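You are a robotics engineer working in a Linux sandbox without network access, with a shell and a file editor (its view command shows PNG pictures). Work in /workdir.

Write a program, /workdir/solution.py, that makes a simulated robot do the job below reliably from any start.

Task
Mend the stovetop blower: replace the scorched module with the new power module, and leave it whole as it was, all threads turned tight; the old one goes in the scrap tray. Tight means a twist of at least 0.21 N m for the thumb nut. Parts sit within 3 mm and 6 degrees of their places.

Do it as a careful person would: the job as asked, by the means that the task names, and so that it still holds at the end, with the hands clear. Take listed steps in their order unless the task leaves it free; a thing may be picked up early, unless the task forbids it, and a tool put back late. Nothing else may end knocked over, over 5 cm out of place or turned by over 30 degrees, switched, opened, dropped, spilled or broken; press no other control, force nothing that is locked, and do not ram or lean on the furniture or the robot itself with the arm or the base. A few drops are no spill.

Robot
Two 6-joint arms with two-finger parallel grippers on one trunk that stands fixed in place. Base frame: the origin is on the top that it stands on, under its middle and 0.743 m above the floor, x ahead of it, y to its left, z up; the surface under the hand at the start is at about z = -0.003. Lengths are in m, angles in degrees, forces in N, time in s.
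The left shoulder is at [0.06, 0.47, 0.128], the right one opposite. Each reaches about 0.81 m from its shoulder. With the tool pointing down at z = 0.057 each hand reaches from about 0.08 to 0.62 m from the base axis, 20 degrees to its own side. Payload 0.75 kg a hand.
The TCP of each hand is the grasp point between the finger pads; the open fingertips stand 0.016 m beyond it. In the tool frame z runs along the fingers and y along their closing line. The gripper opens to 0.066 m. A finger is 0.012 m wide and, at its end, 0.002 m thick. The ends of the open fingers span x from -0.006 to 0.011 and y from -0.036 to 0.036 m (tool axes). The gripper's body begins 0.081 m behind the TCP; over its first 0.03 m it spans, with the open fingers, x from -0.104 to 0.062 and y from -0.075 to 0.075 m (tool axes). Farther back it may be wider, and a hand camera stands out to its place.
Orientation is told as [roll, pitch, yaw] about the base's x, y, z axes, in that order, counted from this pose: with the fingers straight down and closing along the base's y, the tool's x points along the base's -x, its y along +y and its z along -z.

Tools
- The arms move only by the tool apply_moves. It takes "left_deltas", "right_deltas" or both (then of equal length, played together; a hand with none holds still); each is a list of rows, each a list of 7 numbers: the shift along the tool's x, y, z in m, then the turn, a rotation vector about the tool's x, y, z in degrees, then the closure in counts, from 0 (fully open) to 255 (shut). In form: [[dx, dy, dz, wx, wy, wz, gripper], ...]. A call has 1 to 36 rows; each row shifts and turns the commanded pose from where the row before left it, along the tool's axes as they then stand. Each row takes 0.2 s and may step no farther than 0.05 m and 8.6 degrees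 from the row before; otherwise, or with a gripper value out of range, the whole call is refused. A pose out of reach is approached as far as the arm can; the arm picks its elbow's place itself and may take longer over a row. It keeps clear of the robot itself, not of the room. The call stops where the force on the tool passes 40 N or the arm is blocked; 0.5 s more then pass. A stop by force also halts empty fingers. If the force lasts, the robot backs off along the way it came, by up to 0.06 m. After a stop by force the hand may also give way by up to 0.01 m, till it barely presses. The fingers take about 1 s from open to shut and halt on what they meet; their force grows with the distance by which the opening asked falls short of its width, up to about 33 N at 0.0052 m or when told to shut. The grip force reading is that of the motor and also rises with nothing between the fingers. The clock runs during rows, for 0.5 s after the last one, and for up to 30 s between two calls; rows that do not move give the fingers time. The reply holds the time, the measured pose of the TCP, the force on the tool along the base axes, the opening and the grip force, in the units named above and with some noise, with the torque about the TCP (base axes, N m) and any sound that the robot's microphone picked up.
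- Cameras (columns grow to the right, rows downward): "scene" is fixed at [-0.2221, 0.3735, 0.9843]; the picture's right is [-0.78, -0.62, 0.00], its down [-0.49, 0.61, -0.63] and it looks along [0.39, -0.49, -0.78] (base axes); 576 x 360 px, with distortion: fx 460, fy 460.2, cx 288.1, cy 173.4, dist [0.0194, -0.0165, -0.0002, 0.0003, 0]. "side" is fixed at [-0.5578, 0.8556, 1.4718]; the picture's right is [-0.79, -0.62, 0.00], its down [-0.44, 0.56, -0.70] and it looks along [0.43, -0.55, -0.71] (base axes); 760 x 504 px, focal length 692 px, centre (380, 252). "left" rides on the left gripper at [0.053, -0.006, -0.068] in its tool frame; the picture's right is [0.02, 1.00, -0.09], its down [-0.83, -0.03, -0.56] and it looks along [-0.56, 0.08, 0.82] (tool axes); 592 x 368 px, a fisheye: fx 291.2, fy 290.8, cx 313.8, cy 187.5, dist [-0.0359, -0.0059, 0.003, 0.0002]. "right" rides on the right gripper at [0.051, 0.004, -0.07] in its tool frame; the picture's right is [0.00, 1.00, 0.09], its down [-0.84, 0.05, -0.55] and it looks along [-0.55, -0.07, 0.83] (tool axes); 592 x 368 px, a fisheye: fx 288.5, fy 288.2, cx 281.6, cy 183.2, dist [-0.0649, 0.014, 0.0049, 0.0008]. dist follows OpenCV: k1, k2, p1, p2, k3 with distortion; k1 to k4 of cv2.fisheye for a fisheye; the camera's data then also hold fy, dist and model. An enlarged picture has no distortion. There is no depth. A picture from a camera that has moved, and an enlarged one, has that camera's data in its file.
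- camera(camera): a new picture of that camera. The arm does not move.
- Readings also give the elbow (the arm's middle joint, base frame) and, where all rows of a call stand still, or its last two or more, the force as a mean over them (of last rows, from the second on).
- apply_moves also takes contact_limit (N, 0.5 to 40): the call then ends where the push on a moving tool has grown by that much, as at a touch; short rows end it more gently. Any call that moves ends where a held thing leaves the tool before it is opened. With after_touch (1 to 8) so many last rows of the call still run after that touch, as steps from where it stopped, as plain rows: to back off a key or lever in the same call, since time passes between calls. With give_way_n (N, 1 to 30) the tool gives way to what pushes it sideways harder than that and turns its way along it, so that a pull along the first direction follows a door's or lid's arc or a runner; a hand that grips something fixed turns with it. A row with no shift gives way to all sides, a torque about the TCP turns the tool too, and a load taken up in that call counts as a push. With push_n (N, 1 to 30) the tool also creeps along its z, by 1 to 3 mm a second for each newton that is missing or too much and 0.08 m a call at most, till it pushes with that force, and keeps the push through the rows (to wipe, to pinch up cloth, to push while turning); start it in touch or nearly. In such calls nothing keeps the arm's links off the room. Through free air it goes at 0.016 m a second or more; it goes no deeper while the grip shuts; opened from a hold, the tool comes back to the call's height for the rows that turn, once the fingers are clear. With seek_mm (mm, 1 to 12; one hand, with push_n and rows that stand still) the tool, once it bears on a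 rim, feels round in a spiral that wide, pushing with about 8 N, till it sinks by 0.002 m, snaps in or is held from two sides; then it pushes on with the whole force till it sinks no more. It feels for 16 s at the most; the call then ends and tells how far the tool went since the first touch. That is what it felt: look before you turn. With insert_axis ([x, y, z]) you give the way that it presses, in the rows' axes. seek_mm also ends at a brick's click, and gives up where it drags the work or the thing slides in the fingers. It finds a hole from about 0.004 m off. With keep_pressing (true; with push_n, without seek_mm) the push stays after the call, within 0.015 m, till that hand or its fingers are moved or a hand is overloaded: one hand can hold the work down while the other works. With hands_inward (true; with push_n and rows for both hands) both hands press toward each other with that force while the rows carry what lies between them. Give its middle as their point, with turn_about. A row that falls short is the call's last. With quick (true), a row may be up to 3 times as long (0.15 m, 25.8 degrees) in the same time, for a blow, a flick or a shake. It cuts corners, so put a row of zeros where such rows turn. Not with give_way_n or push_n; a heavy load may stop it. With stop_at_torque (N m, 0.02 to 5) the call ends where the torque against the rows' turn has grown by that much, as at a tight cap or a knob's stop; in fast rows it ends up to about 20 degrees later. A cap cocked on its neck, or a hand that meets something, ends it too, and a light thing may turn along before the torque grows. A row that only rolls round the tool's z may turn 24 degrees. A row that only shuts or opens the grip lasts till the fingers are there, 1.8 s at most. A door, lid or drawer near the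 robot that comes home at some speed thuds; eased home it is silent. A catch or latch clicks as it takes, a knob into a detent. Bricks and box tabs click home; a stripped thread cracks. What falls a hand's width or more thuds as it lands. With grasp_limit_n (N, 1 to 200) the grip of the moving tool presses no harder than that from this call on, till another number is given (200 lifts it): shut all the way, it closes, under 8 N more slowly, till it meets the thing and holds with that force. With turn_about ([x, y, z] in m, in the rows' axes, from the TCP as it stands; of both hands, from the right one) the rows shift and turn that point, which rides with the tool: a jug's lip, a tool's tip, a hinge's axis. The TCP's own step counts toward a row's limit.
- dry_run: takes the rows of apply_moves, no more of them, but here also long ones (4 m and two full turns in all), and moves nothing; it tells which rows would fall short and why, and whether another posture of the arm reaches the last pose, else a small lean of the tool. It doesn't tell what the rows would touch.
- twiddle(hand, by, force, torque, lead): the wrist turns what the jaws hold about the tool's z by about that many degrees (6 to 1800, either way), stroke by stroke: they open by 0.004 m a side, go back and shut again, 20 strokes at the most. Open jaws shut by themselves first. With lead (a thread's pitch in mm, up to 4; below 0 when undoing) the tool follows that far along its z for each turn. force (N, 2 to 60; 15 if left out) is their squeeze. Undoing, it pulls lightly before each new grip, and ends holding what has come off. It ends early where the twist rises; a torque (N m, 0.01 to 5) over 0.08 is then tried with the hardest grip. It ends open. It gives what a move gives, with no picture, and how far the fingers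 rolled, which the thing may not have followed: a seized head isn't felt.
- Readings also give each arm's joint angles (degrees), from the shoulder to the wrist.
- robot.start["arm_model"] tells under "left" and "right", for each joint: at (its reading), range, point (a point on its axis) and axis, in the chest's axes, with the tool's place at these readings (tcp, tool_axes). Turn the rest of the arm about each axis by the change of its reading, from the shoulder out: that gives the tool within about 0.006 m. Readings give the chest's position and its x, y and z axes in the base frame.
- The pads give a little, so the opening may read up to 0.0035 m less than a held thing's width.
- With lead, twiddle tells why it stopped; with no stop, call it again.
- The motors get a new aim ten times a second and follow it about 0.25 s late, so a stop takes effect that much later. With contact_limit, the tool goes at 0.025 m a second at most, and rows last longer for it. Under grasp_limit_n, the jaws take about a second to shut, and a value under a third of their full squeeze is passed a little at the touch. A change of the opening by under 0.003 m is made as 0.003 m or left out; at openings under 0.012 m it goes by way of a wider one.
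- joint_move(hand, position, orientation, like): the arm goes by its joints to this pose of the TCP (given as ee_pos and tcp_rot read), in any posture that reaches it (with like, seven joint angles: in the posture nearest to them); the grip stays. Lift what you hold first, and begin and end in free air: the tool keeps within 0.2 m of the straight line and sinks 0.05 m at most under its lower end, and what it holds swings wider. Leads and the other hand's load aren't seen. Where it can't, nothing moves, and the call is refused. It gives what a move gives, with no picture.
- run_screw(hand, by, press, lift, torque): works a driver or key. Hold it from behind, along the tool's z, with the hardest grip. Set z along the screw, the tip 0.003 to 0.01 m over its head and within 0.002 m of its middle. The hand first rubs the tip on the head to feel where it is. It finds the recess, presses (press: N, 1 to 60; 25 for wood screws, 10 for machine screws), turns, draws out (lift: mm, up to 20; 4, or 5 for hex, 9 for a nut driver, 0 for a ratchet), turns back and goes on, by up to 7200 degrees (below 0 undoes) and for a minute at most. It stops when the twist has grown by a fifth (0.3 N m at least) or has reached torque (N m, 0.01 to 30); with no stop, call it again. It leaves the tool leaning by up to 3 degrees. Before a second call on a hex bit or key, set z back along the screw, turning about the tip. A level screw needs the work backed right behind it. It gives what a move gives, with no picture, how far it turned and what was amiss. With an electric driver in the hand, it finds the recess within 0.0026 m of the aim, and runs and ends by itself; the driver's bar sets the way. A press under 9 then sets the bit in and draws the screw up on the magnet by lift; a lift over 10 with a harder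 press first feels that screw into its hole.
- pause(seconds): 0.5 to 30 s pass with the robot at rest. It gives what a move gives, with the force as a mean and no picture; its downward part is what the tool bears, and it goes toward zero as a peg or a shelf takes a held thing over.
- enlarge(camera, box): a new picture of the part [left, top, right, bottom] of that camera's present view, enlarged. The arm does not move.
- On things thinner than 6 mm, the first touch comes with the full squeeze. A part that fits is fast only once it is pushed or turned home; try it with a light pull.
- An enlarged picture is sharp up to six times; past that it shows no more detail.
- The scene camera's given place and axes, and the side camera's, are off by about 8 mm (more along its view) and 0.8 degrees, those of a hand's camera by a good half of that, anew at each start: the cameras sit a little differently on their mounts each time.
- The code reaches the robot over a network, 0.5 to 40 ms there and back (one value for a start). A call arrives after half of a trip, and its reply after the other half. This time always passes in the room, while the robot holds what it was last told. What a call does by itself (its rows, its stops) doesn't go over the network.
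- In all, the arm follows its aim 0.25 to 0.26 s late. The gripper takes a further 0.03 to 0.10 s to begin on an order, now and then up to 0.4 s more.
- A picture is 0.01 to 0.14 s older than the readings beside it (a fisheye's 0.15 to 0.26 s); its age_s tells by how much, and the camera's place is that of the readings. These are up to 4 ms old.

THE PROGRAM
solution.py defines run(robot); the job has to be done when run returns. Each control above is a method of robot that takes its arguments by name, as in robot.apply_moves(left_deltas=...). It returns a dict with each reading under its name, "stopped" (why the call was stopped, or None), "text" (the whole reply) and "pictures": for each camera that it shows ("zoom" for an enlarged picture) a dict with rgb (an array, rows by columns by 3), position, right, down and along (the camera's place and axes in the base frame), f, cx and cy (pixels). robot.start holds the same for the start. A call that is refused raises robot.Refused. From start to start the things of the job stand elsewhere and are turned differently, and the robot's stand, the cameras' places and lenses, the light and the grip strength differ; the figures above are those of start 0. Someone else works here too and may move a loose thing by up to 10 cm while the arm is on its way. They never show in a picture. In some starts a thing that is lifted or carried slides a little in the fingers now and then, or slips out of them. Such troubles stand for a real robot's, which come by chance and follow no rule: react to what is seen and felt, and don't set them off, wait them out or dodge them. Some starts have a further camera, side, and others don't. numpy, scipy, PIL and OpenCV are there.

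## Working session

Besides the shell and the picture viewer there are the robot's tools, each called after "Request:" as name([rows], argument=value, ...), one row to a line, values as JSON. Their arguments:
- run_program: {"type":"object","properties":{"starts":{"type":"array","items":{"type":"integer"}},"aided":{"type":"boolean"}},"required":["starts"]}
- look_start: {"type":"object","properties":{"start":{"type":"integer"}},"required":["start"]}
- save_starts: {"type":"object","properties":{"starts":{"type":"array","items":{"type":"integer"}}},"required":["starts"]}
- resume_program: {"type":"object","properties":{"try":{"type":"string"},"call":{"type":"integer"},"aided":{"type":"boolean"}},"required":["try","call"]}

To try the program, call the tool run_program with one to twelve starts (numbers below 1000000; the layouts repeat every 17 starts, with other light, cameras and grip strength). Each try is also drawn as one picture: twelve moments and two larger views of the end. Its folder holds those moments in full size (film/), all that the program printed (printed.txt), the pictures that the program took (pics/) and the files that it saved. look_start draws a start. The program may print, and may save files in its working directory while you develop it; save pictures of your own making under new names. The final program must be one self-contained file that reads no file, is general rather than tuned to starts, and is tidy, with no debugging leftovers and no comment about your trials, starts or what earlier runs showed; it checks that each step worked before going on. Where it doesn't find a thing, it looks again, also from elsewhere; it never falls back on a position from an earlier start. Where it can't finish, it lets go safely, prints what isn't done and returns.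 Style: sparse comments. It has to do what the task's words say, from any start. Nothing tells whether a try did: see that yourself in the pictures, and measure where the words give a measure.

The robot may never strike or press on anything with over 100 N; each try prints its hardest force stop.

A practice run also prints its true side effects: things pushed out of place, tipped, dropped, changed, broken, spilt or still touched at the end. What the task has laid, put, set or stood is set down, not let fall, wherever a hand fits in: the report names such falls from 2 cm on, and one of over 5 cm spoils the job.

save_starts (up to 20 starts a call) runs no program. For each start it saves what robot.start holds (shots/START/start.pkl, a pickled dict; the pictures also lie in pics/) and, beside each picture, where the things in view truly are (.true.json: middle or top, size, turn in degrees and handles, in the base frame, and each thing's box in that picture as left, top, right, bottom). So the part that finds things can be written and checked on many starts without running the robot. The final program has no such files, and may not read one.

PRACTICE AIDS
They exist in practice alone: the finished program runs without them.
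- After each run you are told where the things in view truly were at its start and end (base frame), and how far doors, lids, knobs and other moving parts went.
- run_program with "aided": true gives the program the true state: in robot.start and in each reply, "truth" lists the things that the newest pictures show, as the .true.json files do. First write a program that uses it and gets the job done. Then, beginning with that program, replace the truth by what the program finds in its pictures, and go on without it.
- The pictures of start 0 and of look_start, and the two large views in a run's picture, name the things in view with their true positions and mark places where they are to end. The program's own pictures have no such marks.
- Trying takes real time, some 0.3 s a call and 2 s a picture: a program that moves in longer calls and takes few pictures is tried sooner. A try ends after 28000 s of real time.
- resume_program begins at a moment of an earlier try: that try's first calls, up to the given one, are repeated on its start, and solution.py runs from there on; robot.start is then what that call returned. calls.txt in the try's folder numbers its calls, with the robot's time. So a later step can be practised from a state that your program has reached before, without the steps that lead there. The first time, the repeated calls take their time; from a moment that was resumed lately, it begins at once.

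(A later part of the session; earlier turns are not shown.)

View /workdir/pics/m.png

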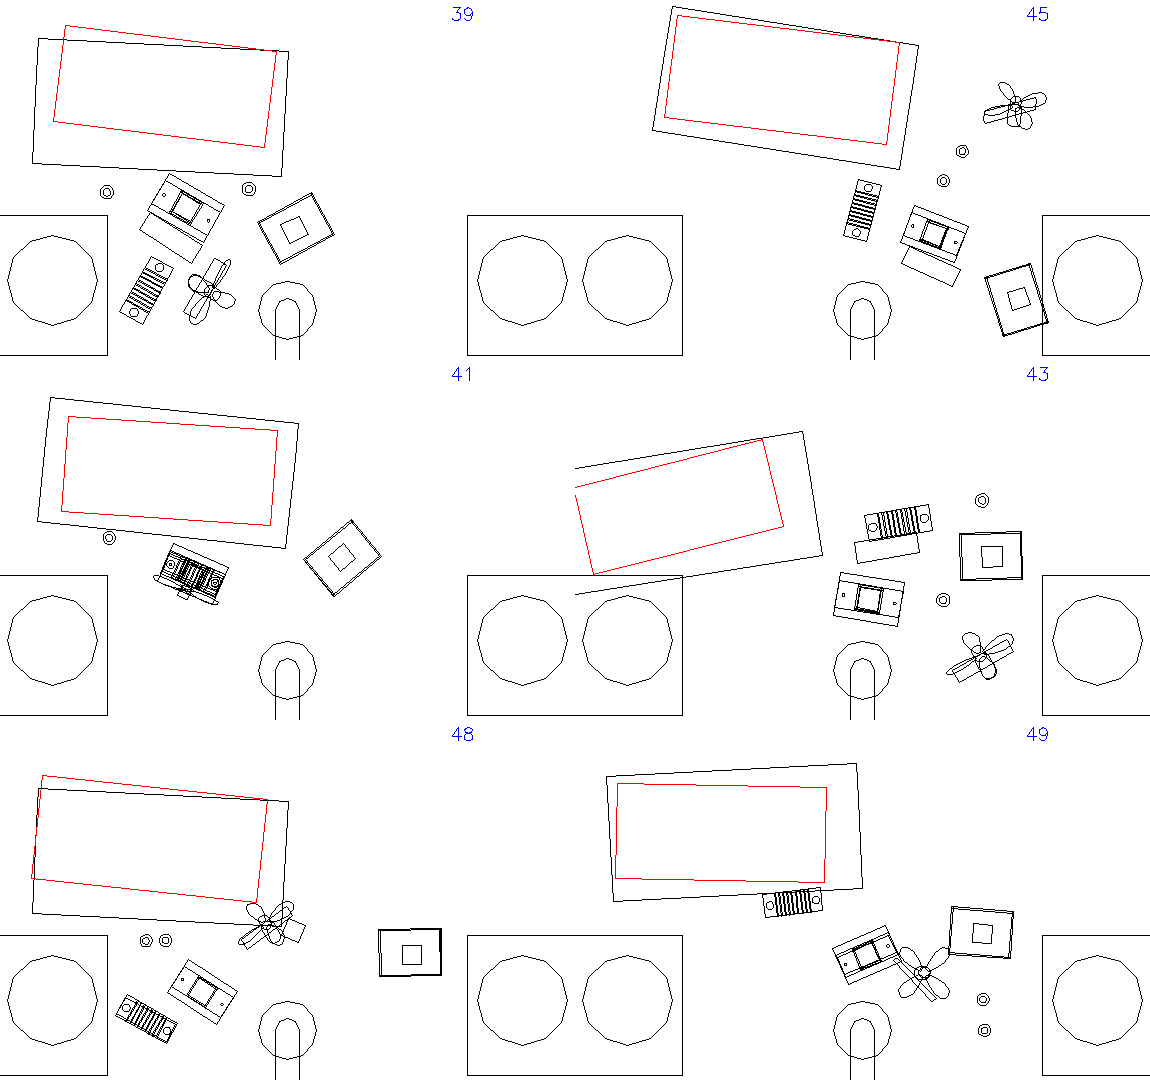

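```bash
cd /workdir; du -sh .; ls; wc -l dev/parts/*.py
```

```text
3.4G	.
ag
build.sh
dev
en
lg
mont.py
mv_
pics
runs
sh_
shots
show_truth.py
solution.py
st
start0
tw
  168 dev/parts/1_geometry.py
   64 dev/parts/2_models.py
  193 dev/parts/3_vision.py
  234 dev/parts/4_arm.py
  167 dev/parts/5_bench.py
  101 dev/parts/6_survey.py
  225 dev/parts/7_look.py
  418 dev/parts/8_work.py
  196 dev/parts/9_nuts.py
  183 dev/parts/z_job.py
 1949 total
```

```bash
cd /workdir; cat dev/parts/z_job.py
```

```text
# ---------------------------------------------------------------- mishaps

def retrieve(bench, thing):
    """Finds a lost thing, which may have fallen back onto the part that it was over."""
    foot, last = bench.foot, thing.here()
    places = [raised(foot.here() @ thing.seat, THREAD * (thing.kind == "nut")), *perches(bench, thing)[:1]]
    places = [T for T in places if length((T - last)[:2, 3]) < 0.06]
    if on_blower(bench, last) and last[2, 3] < stud_top(bench):
        places.append(last)
    for T in places:
        thing.place(T)
        if confirm(bench, thing, T):
            break
    else:
        thing.place(shift(*last[:2, 3]) @ lying(bench, thing))
        search(bench, thing)
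    thing.lost = False
    if on_blower(bench, thing.here()):
        thing.place(thing.here(), foot)
        seated(bench.lookout(thing.here()), thing)


def let_down(arm, thing):
    """Puts a held thing down by feel, on a free place if the arm gets there."""
    room, T = best_place(arm, thing, inverse(thing.local), parking([arm], thing))
    with contextlib.suppress(NoWay):
        if room > 0:
            arm.travel(raised(T, 0.06) @ inverse(thing.local))
    floor = raised(arm.here(), arm.bench.table - thing.body().low[2])
    with contextlib.suppress(Trouble):
        arm.play(arm.rows(arm.line(arm.here(), floor, 0.004)[1:]), contact_limit=10)
    thing.place(thing.here())
    thing.lost = True
    let_go(arm, thing)


def free_hands(bench):
    """Gets the hands into free air after a mishap, and notes what they have lost."""
    for arm in bench.arms:
        for thing in bench.carried_by(arm):
            if not holds(arm, thing):
                thing.place(thing.here())
                thing.lost, arm.load = True, 0
        held = bench.carried_by(arm)
        if arm.closure == 255 and not held:
            arm.jaws(min(arm.gap + 0.007, OPEN))
        if bench.foot and arm.here()[2, 3] < 0.2:
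            arm.move(raised(arm.here(), max(0.01, lift(bench, (held or [arm])[0].here()))), 0.006, free=False)
        for thing in held:
            if not look(arm, thing, 0.03):
                let_down(arm, thing)


def unload(bench, arm):
    for thing in bench.carried_by(arm):
        set_down(arm, thing, parking([arm], thing))


def stand_back(bench, arm):
    for thing in bench.carried_by(arm):
        let_down(arm, thing)
    arm.go_home()


# ---------------------------------------------------------------- the job

def take_off(bench, thing):
    if thing.carrier is None and not on_blower(bench, thing.here()):
        return
    if thing.kind == "nut" and thing.carrier is bench.foot:
        undo(bench, thing)
    arm = thing.carrier if thing.carrier in bench.arms else bench.arm_for(thing.here())
    pile = perches(bench, thing)
    set_down(arm, thing, pile if can_carry(arm, thing, pile) else parking([arm], thing))


def scrap(bench, thing):
    tray = bench.tray
    for _ in range(3):
        if thing.carrier not in bench.arms:
            keep_track(bench, tray)
            if (abs(apply(inverse(tray.here()), thing.body().centre)) < [0.043, 0.029, 0.026]).all():
                return
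            set_right(bench, thing)
        places = [raised(tray.here(), 4 * MM) @ turn(z=yaw) for yaw in range(0, 360, 90)]
        set_down(porter(bench, thing, places), thing, places)
    raise Trouble(f"the {thing.name} isn't in the tray")


def put_on(bench, thing):
    if thing.carrier is not bench.foot:
        set_right(bench, thing)
        mount(porter(bench, thing, seats(bench, thing)), thing)
    if thing.kind == "nut" and not run_down(bench, thing):
        undo(bench, thing)
        raise Trouble(f"the {thing.name} doesn't take to its thread")


class Job:
    def __init__(self, robot):
        self.bench = Bench(robot)
        self.mishaps = (Trouble, robot.Refused, ValueError, cv2.error)
        self.steps = [("find the blower, the power module and the scrap tray", self.survey, None)]

    def survey(self, bench, _):
        """Finds all things, calibrates the arms on the blower, and lays out the steps."""
        for arm in bench.arms:
            arm.go_home()
            arm.jump(arm.joints(arm.home))
        bench.things, bench.fixtures = [], [POLE, *BASES]
        views = scan(bench)
        T = find_blower(bench, views)
        bench.foot = bench.add("blower", "foot")
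        bench.foot.place(T)
        bench.add("bracket", "bracket", carrier=bench.foot)
        bench.fixtures.append(spot_leaflet(views, bench.table, bench.bodies()))
        note("leaflet", bench.fixtures[-1].corners[:, :2].mean(0) * 1e3)
        bench.main = bench.arm_for(shift(y=-0.02) @ T)
        T, bench.scale = tune(bench.main, False)
        note("tuned", T[:3, 3] * 1e3, heading(T[:2, 0]), bench.scale * 100)
        bench.things, bench.table = [], T[2, 3]
        bench.foot = foot = bench.add("blower", "foot")
        foot.place(T)
        old, *stack = [bench.add(name, kind, carrier=foot, colour=colour) for name, kind, colour in (
            ("scorched module", "module", "brass"), ("copper plate", "copper", "warm"),
            ("heat sink", "sink", None), ("motor bracket", "bracket", None))]
        new = bench.add("power module", "module", colour="white")
        bench.tray = bench.add("scrap tray", "tray", colour="red")
        with contextlib.suppress(Trouble):
            tune(bench.main.partner, True)
        for thing in (new, bench.tray):
            search(bench, thing, views)
        allot(bench.main, stack[:0:-1])
        nuts = [bench.add(name, "nut", carrier=foot, colour="brass", x=x)
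                for name, x in (("first nut", -STUD_X), ("second nut", STUD_X))]
        self.steps += [(f"take the {part.name} off", take_off, part) for part in nuts + stack[::-1]]
        self.steps += [(f"scrap the {old.name}", scrap, old)]
        self.steps += [(f"put the {part.name} on", put_on, part) for part in [new] + stack + nuts[::-1]]
        self.steps += [("tighten the nuts", tighten, nuts)]
        self.steps += [(f"clear the {arm.side} hand", stand_back, arm) for arm in bench.arms]

    def perform(self, action, subject):
        """Tries a step till it works, looking for things from another side each time."""
        bumps = 0
        for outlook in (0, 15, -60, 60, -120, 120, -15):
            self.bench.outlook = outlook
            try:
                if outlook:
                    free_hands(self.bench)
                for thing in self.bench.things:
                    if thing.lost:
                        retrieve(self.bench, thing)
                action(self.bench, subject)
                return True
            except self.mishaps as mishap:
                print(f"Mishap: {mishap}")
                note("AGAIN", mishap)
                bumps += isinstance(mishap, Bump)
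            if bumps > 2:
                break
        return False

    def give_up(self):
        for action, arm in itertools.product((unload, stand_back), self.bench.arms):
            with contextlib.suppress(*self.mishaps):
                free_hands(self.bench)
            self.bench.things = [thing for thing in self.bench.things if not thing.lost]
            self.perform(action, arm)

    def work(self):
        while self.steps and self.perform(*self.steps[0][1:]):
            del self.steps[0]
        if self.steps:
            self.give_up()
            print("Not done: " + "; ".join(label for label, _, _ in self.steps) + ".")
        else:
            print("The blower is mended, and the scorched module is in the scrap tray.")


def run(robot):
    Job(robot).work()

# ---- practice harness
```

```bash
cd /workdir; cat dev/parts/1_geometry.py dev/parts/2_models.py dev/parts/3_vision.py
```

```text
"""Mend the stovetop blower: strip it down, swap its module, and build it up again."""
import contextlib
import itertools
from collections import namedtuple

import cv2
import numpy as np
from scipy.optimize import least_squares
from scipy.spatial import ConvexHull
from scipy.spatial.transform import Rotation

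MM = 0.001
DEG = np.pi / 180


class Trouble(Exception):
    """A step that could not be done."""


class NoWay(Trouble):
    """A move for which there is no room."""


class Bump(Trouble):
    """A move that was stopped by force."""


# ---------------------------------------------------------------- poses

def pose(position=(0, 0, 0), rotation=None):
    T = np.eye(4)
    T[:3, 3] = position
    if rotation is not None:
        T[:3, :3] = rotation
    return T


def shift(x=0.0, y=0.0, z=0.0):
    return pose((x, y, z))


def turn(x=0.0, y=0.0, z=0.0):
    return pose(rotation=cv2.Rodrigues(np.array([x, y, z], float) * DEG)[0])


def inverse(T):
    return np.linalg.inv(T)


def apply(T, points):
    return np.asarray(points) @ T[:3, :3].T + T[:3, 3]


def nudge(T, step):
    """Shifts T and turns it about its own origin, both along the outer axes."""
    return pose(T[:3, 3] + step[:3], turn(*step[3:6])[:3, :3] @ T[:3, :3])


def offset(A, B):
    """The step that nudges A into B."""
    swing = Rotation.from_matrix(B[:3, :3] @ A[:3, :3].T).as_rotvec(degrees=True)
    return np.r_[B[:3, 3] - A[:3, 3], swing]


def raised(T, height):
    return shift(z=height) @ T


def heading(vector):
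    return np.arctan2(vector[1], vector[0]) / DEG


def length(vectors):
    return np.linalg.norm(vectors, axis=-1)


def unit(vectors):
    return vectors / (length(vectors)[..., None] + 1e-12)


# ---------------------------------------------------------------- shapes

def block(xs, ys, zs):
    return np.array(list(itertools.product(xs, ys, zs)), float)


def drum(x, y, radius, zs, sides=24):
    angles = np.arange(sides) * 2 * np.pi / sides
    return np.array([(x + radius * np.cos(a), y + radius * np.sin(a), z) for z in zs for a in angles])


def stitches(a, b, normal, other, spacing):
    """Rows of point, tangent and the two face normals along one edge."""
    count = max(1, round(length(b - a) / spacing))
    return [np.r_[a + (b - a) * (k + 0.5) / count, unit(b - a), normal, other] for k in range(count)]


class Shape:
    """Convex solids, with points along their edges."""

    def __init__(self, solids, edges):
        self.solids, self.edges = solids, edges
        self.corners = np.vstack([corners for _, corners in solids])
        self.low, self.high = self.corners.min(0), self.corners.max(0)
        self.centre, self.radius = (self.low + self.high) / 2, length((self.high - self.low)[:2]) / 2

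    @classmethod
    def build(cls, solids, holes=(), scale=1.0, spacing=2.5):
        hulls, edges = [], []
        for corners in solids:
            hull = ConvexHull(corners)
            planes = np.unique(hull.equations.round(5), axis=0)
            hulls.append((planes * [1, 1, 1, scale * MM], corners[hull.vertices] * scale * MM))
            for i, k in np.ndindex(hull.neighbors.shape):
                j = hull.neighbors[i, k]
                normals = hull.equations[[i, j], :3]
                if i < j and normals[0] @ normals[1] < 0.9999:
                    edges += stitches(*corners[np.delete(hull.simplices[i], k)], *normals, spacing)
        for x, y, z, radius in holes:
            rim = drum(x, y, radius, [z], 20)
            for a, b in zip(rim, np.roll(rim, 1, 0)):
                edges += stitches(a, b, (0, 0, 1), (0, 0, 0), spacing)
        edges = np.array(edges)
        edges[:, :3] *= scale * MM
        return cls(hulls, edges)

    @classmethod
    def union(cls, shapes):
        return cls([s for shape in shapes for s in shape.solids], np.vstack([s.edges for s in shapes]))

    def at(self, T):
        back = inverse(T)
        edges = (self.edges.reshape(-1, 3) @ T[:3, :3].T).reshape(-1, 12)
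        edges[:, :3] += T[:3, 3]
        return Shape([(planes @ back, apply(T, corners)) for planes, corners in self.solids], edges)

    def outline(self, eye):
        """Creases that face the eye, and the silhouettes of round faces."""
        points, _, first, second = np.split(self.edges, 4, axis=1)
        facing = [((eye - points) * normal).sum(1) > 0 for normal in (first, second)]
        crease = (first * second).sum(1) < 0.7
        return self.edges[np.where(crease, facing[0] | facing[1], facing[0] ^ facing[1]), :6]

    def hides(self, eye, points, slack=-0.15 * MM):
        hidden = np.zeros(len(points), bool)
        for planes, _ in self.solids:
            rate = (points - eye) @ planes[:, :3].T + 1e-12
            cut = (slack - planes[:, :3] @ eye - planes[:, 3]) / rate
            hidden |= np.where(rate < 0, cut, 0).max(1) < np.where(rate > 0, cut, 1).min(1).clip(max=1)
        return hidden

    def distance(self, points, limit):
        points = points[((points > self.low - limit) & (points < self.high + limit)).all(1)]
        for planes, corners in self.solids:
            near = ((points > corners.min(0) - limit) & (points < corners.max(0) + limit)).all(1)
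            if near.any():
                limit = min(limit, (points[near] @ planes[:, :3].T + planes[:, 3]).max(1).min())
                if limit < 0:
                    break
        return limit

    def clearance(self, others, limit):
        for other in others:
            if limit > 0 and (self.low < other.high + limit).all() and (self.high > other.low - limit).all():
                limit = self.distance(other.edges[:, :3], other.distance(self.edges[:, :3], limit))
        return limit


# ---------------------------------------------------------------- the parts, in mm at scale 1

STUD_X, STUD_TOP = 50, 156.5
SEAT = {"foot": 0, "module": 78, "copper": 90, "sink": 98, "bracket": 136, "nut": 144}
SHAFT = shift(z=24.5) @ turn(x=90)
BLADE = ((9, 4), (25, 11), (48, 16), (65, 12), (71.5, 4))


def seat(kind, scale, x=0):
    return shift(x * scale * MM, 0, SEAT[kind] * scale * MM)


def bores(z):
    return [(x, 0, z, 3.2) for x in (-STUD_X, STUD_X)]


def propeller(angle):
    blade = np.array([(r, side * w, t) for r, w in BLADE for side in (-1, 1) for t in (-1, 1)])
    blades = [apply(shift(z=37) @ turn(z=angle + 90 * k) @ turn(x=20), blade) for k in range(4)]
    return [apply(SHAFT, solid) for solid in blades + [drum(0, 0, 11, (30, 53.5), 16)]]


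def model(kind, scale, angle=0.0):
    studs = (-STUD_X, STUD_X)
    if kind == "foot":
        rims = [block((-24, 24), (s * 21, s * 24), (78, 80.5)) for s in (-1, 1)]
        solids = [block((-62, 62), (-42, 42), (0, 7.5)), block((-62, 62), (-26, 26), (70, 78))]
        solids += rims + [apply(turn(z=90), rim) for rim in rims]
        solids += [np.vstack([drum(x, 0, 2.5, (78, STUD_TOP - 0.6), 16), drum(x, 0, 1.9, [STUD_TOP], 16)]) for x in studs]
        return Shape.build(solids, (), scale)
    if kind == "module":
        return Shape.build([block((-20, 20), (-20, 20), (0, 12))], (), scale, 1.5)
    if kind == "copper":
        return Shape.build([block((-60, 60), (-20, 20), (0, 8))], bores(8), scale)
    if kind == "sink":
        fins = [block((x - 1.1, x + 1.1), (-25, 25), (5, 38)) for x in np.linspace(-36, 36, 9)]
        tubes = [drum(x, 0, 8, (5, 38)) for x in studs]
        return Shape.build([block((-62, 62), (-25, 25), (0, 5))] + fins + tubes, bores(38), scale, 4)
    if kind == "bracket":
        solids = [block((-60, 60), (-15, 15), (0, 7)), apply(SHAFT, drum(0, 0, 14.2, (-16, 26)))]
        return Shape.build(solids + propeller(angle), bores(7), scale)
    if kind == "nut":
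        return Shape.build([drum(0, 0, 12.8, (5, 15), 36), drum(0, 0, 7, (0, 5))], [(0, 0, 15, 3)], scale)
    walls = [block((-62, 62), (s * 44.5, s * 47.5), (4, 24)) for s in (-1, 1)]
    walls += [block((s * 59, s * 62), (-47.5, 47.5), (4, 24)) for s in (-1, 1)]
    return Shape.build(walls + [block((-62, 62), (-47.5, 47.5), (0, 4))], spacing=5)


FINGER = Shape.build([np.vstack([block((-2.6, 7.8), (0, 1.5), [16.8]), block((-20, 21), (6, 26), [-36]),
                                 block((-27, 27), (8.5, 28), (-55, -72))])], spacing=4)
PALM = Shape.build([block((-20, 20), (-30, 30), (-58, -78)), block((-22, 22), (-75, 75), (-78, -102)),
                    block((40, 64), (-17, 17), (-68, -125)), block((-108, 40), (-23, 23), (-90, -140)),
                    block((-35, 35), (-35, 35), (-100, -230))], spacing=8)
PAD = shift(2.6 * MM, 0, 16.8 * MM)
SLEEVE = Shape.build([drum(0, 0, 42, (-30, 330), 8)], spacing=15)
POLE = Shape.build([np.vstack([drum(0, 0, 58, (-10, 25), 12), drum(0, 0, 36, [125], 12)]),
                    np.vstack([drum(0, 0, 24, (0, 110), 8), drum(-200, 0, 24, (0, 600), 8)])], spacing=10)
BASES = [Shape.build([block((-90, 190), (y - 110, y + 110), (-10, 25)), drum(60, y, 90, (25, 180), 12)], spacing=15)
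         for y in (-470, 470)]


def fingers(gap):
    return Shape.union([FINGER.at(np.diag([1, side, 1, 1.0]) @ shift(y=gap / 2)) for side in (-1, 1)])

# ---------------------------------------------------------------- vision

def camera_pose(picture):
    u, _, v = np.linalg.svd(np.column_stack([picture[k] for k in ("right", "down", "along")]))
    return pose(picture["position"], u @ v)


def pixels(lens, points):
    """Picture places of points that are given in the camera's own axes."""
    if lens.get("model") == "fisheye":
        radius = length(points[..., :2]) + 1e-12
        angle = np.arctan2(radius, points[..., 2]).clip(max=1.4)
        gain = angle * np.polyval([*lens["dist"][::-1], 1], angle ** 2) / radius
    else:
        gain = 1 / points[..., 2].clip(min=1e-4)
    return points[..., :2] * gain[..., None] * [lens["f"], lens.get("fy", lens["f"])] + [lens["cx"], lens["cy"]]


def sample(image, places):
    return cv2.remap(image, places.astype("f4"), None, cv2.INTER_LINEAR, borderValue=(90, 90, 90))


def tint(colour, image):
    """How well each pixel of a white-balanced plan view has this colour, from 0 to 1."""
    r, g, b = cv2.split(cv2.GaussianBlur(image, (0, 0), 1) + 6)
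    warm, red = (r - b) / (r + b), (r - g) / (r + g)
    if colour == "brass":
        return np.clip(np.minimum(warm * 6 - 0.5, 3.6 - red * 8), 0, 1)
    if colour == "red":
        return np.clip(red * 8 - 1.6, 0, 1)
    if colour == "warm":
        return np.clip(warm * 6 - 1, 0, 1)
    level = (r + g + b) / 3
    level = level / (cv2.medianBlur((level / 2).clip(0, 255).astype("u1"), 101) * 2.0 + 1)
    return np.clip(np.minimum(level * 5 - 5, 2 - abs(warm) * 8), 0, 1)


class View:
    """A hand camera's picture, with the joint angles at which it was taken."""

    def __init__(self, arm, picture):
        self.arm, self.q, self.gap, self.lens = arm, arm.q, arm.gap, picture
        self.mount = inverse(arm.forward(arm.q)) @ camera_pose(picture)
        image = np.asarray(picture["rgb"], "f4") / arm.white
        self.image = cv2.GaussianBlur(image * np.float32(130 / max(np.percentile(image, 80), 15)), (0, 0), 0.8)
        self.size = np.array(image.shape[1::-1])

    def tool(self, errors=None):
        return self.arm.tool(self.q, errors)

    def camera(self, errors=None):
        return self.tool(errors) @ nudge(self.mount, (self.arm.errors if errors is None else errors)[11:17])

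    def shows(self, points, covers=()):
        camera = self.camera()
        local = apply(inverse(camera), points)
        places = pixels(self.lens, local)
        shown = (places > 4).all(1) & (places < self.size - 5).all(1) & (unit(local)[:, 2] > 0.55)
        shown[shown] = ~fingers(self.gap).at(self.tool()).hides(camera[:3, 3], points[shown], self.arm.doubt)
        for cover in covers:
            shown[shown] = ~cover.hides(camera[:3, 3], points[shown])
        return shown

    def edges(self, shape, T, covers=()):
        """The shape's edge points and tangents that this picture can show."""
        edges = shape.outline(apply(inverse(T), self.camera()[:3, 3]))
        return edges[self.shows(apply(T, edges[:, :3]), [shape.at(T), *covers])]

    def trace(self, edges, relative, reach):
        """Seeks each edge across its direction; gives the places found, the normals and the strengths."""
        if not len(edges):
            return np.zeros((0, 2)), np.zeros((0, 2)), np.zeros(0)
        places = pixels(self.lens, apply(relative, edges[:, :3]))
        along = unit(pixels(self.lens, apply(relative, edges[:, :3] + 1e-5 * edges[:, 3:])) - places)
        across = along[:, ::-1] * [1, -1]
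        steps = np.arange(-reach - 2, reach + 3)
        line = places[:, None] + steps[:, None] * across[:, None]
        strips = [sample(self.image, line + k * along[:, None]) for k in (-2, 0, 2)]
        profile = sum(strips) / 3
        slope = length(profile[:, 2:] - profile[:, :-2])
        before, middle, after = slope[:, :-2], slope[:, 1:-1], slope[:, 2:]
        floor = 2.5 + 0.03 * length(profile[:, 2:-2]) + 0.7 * length(strips[2] - strips[0])[:, 2:-2]
        strength = (middle >= before) * (middle > after) * middle ** 2 / (middle ** 2 + floor ** 2)
        best = np.arange(len(edges)), (strength * middle ** 0.3 * np.exp(-(steps[2:-2] / reach) ** 2 * 1.5)).argmax(1)
        fraction = (after - before)[best] / (2 * (2 * middle - before - after)[best].clip(min=1e-3))
        return places + (steps[2:-2][best[1]] + fraction.clip(-0.5, 0.5))[:, None] * across, across, strength[best]

    def agreement(self, shape, T, covers=()):
        """The share of the shape's edges that the picture has where they should be."""
        edges, relative = self.edges(shape, T, covers), inverse(self.camera()) @ T
        found, _, strength = self.trace(edges, relative, 3)
        miss = length(found - pixels(self.lens, apply(relative, edges[:, :3])))
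        return (strength * np.exp(-(miss / 1.8) ** 2)).sum() / (len(edges) + 5)

    def tinted(self, body, colour):
        """Whether the top of a flat body has this colour."""
        image, grid = self.plan(shift(*body.centre[:2], body.high[2] - MM), 100, MM)
        points = grid.reshape(-1, 3)
        top = body.hides(self.camera()[:3, 3], points) & self.shows(points)
        return tint(colour, image).ravel()[top].sum() > 0.3 * top.sum()

    def plan(self, plane, half, cell):
        """The picture laid out on a frame's x-y plane, and that plane's points."""
        steps = np.arange(-half, half + 1) * cell
        grid = apply(plane, np.stack([*np.meshgrid(steps, steps), np.zeros((len(steps),) * 2)], -1))
        camera = self.camera()
        blur = 0.4 * cell * self.lens["f"] / length((camera - plane)[:3, 3])
        image = cv2.GaussianBlur(self.image, (0, 0), blur) if blur > 0.6 else self.image
        return sample(image, pixels(self.lens, apply(inverse(camera), grid))), grid

    def match(self, shape, guesses, radius, covers=(), colour=None, keep=3, axes=None):
        """Slides each guessed pose over the picture, along x and y of the axes; gives the best (score, pose) pairs."""
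        plane = pose(guesses[0][:3, 3], axes)
        plane = plane @ shift(z=np.percentile(apply(inverse(plane) @ guesses[0], shape.corners)[:, 2], 60))
        eye, flat = self.camera()[:3, 3], inverse(plane)
        cell = float(np.clip(length(apply(flat, eye)) / 300, 0.5 * MM, MM))
        span = int(radius / cell)
        rim = int((length(apply(flat @ guesses[0], shape.corners)).max() * 1.2 + 0.01) / cell)
        image, grid = self.plan(plane, span + rim, cell)
        gy, gx = np.gradient(np.log(cv2.GaussianBlur(image, (0, 0), 0.7) + 25), axis=(0, 1))
        field = np.stack([(gx * gx - gy * gy).sum(-1), (2 * gx * gy).sum(-1)], -1)
        field /= (gx * gx + gy * gy).sum(-1)[..., None] + 0.04 ** 2
        hue = tint(colour, image).astype("f4") if colour else 1
        if covers and radius >= 0.06:
            shown = self.shows(grid[::4, ::4].reshape(-1, 3), covers).reshape(grid[::4, ::4].shape[:2])
            shown = cv2.resize(shown.astype("f4"), image.shape[:2])
            field, hue = field * shown[..., None], hue * shown
        results = []
        for T in guesses:
            placed = shape.at(T)
            edges = placed.outline(eye)
            edges = edges[~placed.hides(eye, edges[:, :3])]
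            whole = len(edges)
            if radius < 0.06:
                edges = edges[self.shows(edges[:, :3], covers)]
            rays = (np.stack([edges[:, :3], edges[:, :3] + 1e-5 * edges[:, 3:]]) - eye) @ plane[:3, :3]
            spots = (apply(flat, eye) - rays * apply(flat, eye)[2] / rays[..., 2:].clip(max=-1e-3))[..., :2] / cell
            spots = spots[:, (abs(spots[0]) < rim - 1).all(1)]
            if spots.shape[1] < 15:
                continue
            dx, dy = unit(spots[1] - spots[0]).T
            cells = (spots[0] + rim).round().astype("i4")
            stencil = np.zeros((2 * rim + 1, 2 * rim + 1, 2), "f4")
            np.add.at(stencil, (cells[:, 1], cells[:, 0]), np.c_[dy * dy - dx * dx, -2 * dx * dy])
            score = cv2.matchTemplate(field, stencil, cv2.TM_CCORR) / (len(cells) * whole) ** 0.5
            if colour:
                patch = cv2.fillConvexPoly(np.zeros(stencil.shape[:2], "f4"), cv2.convexHull(cells), 1)
                score = (score + 0.1) * cv2.matchTemplate(hue, patch / patch.sum(), cv2.TM_CCORR) ** 2
            for _ in range(keep):
                _, top, _, spot = cv2.minMaxLoc(score)
                results.append((top, plane @ shift(*(np.array(spot) - span) * cell) @ flat @ T))
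                cv2.circle(score, spot, max(5, span // 12), -1, -1)
        return sorted(results, key=lambda result: -result[0])[:keep]


def adjust(sightings, spread, reaches, start=None):
    """Fits values with the given prior spread so that the edges fall on those in the pictures.

    Each sighting is a view, its edges, and their pose in the camera as a function of the values.
    """
    spread = np.array(spread, float)
    values = np.zeros(len(spread)) if start is None else np.array(start, float)
    for reach in reaches:
        rows, misses, weights = [], [], []
        for view, edges, relative in sightings:
            found, across, strength = view.trace(edges, relative(values), reach)
            trials = values + np.vstack([0 * spread, np.diag(spread) * 1e-3])
            gaps = np.array([((pixels(view.lens, apply(relative(v), edges[:, :3])) - found) * across).sum(1)
                             for v in trials])
            rows.append((gaps[1:] - gaps[0]).T * 1e3)
            misses.append(gaps[0])
            weights.append(strength ** 2 * 100 / (len(edges) + 50))
        rows, misses, weights = np.vstack(rows), np.concatenate(misses), np.concatenate(weights)
        step = np.zeros(len(spread))
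        for _ in range(5):
            trust = weights / (1 + ((misses + rows @ step) / (0.45 * reach)) ** 2) ** 2 * (3 / reach) ** 2
            step = -np.linalg.solve(rows.T * trust @ rows + np.eye(len(spread)), rows.T * trust @ misses + values / spread)
        values = values + step * spread
    return values


def refine(view, shape, T, spread, covers=(), reaches=(8, 5, 3, 3, 3)):
    """How well the shape fits the view near T, and the pose at which it does."""
    camera = inverse(view.camera())
    sighting = view, view.edges(shape, T, covers), lambda step: camera @ nudge(T, step)
    fitted = nudge(T, adjust([sighting], spread, reaches))
    return view.agreement(shape, fitted, covers), fitted


def best_of(results):
    return max(results, key=lambda result: result[0], default=(0.0, None))
```

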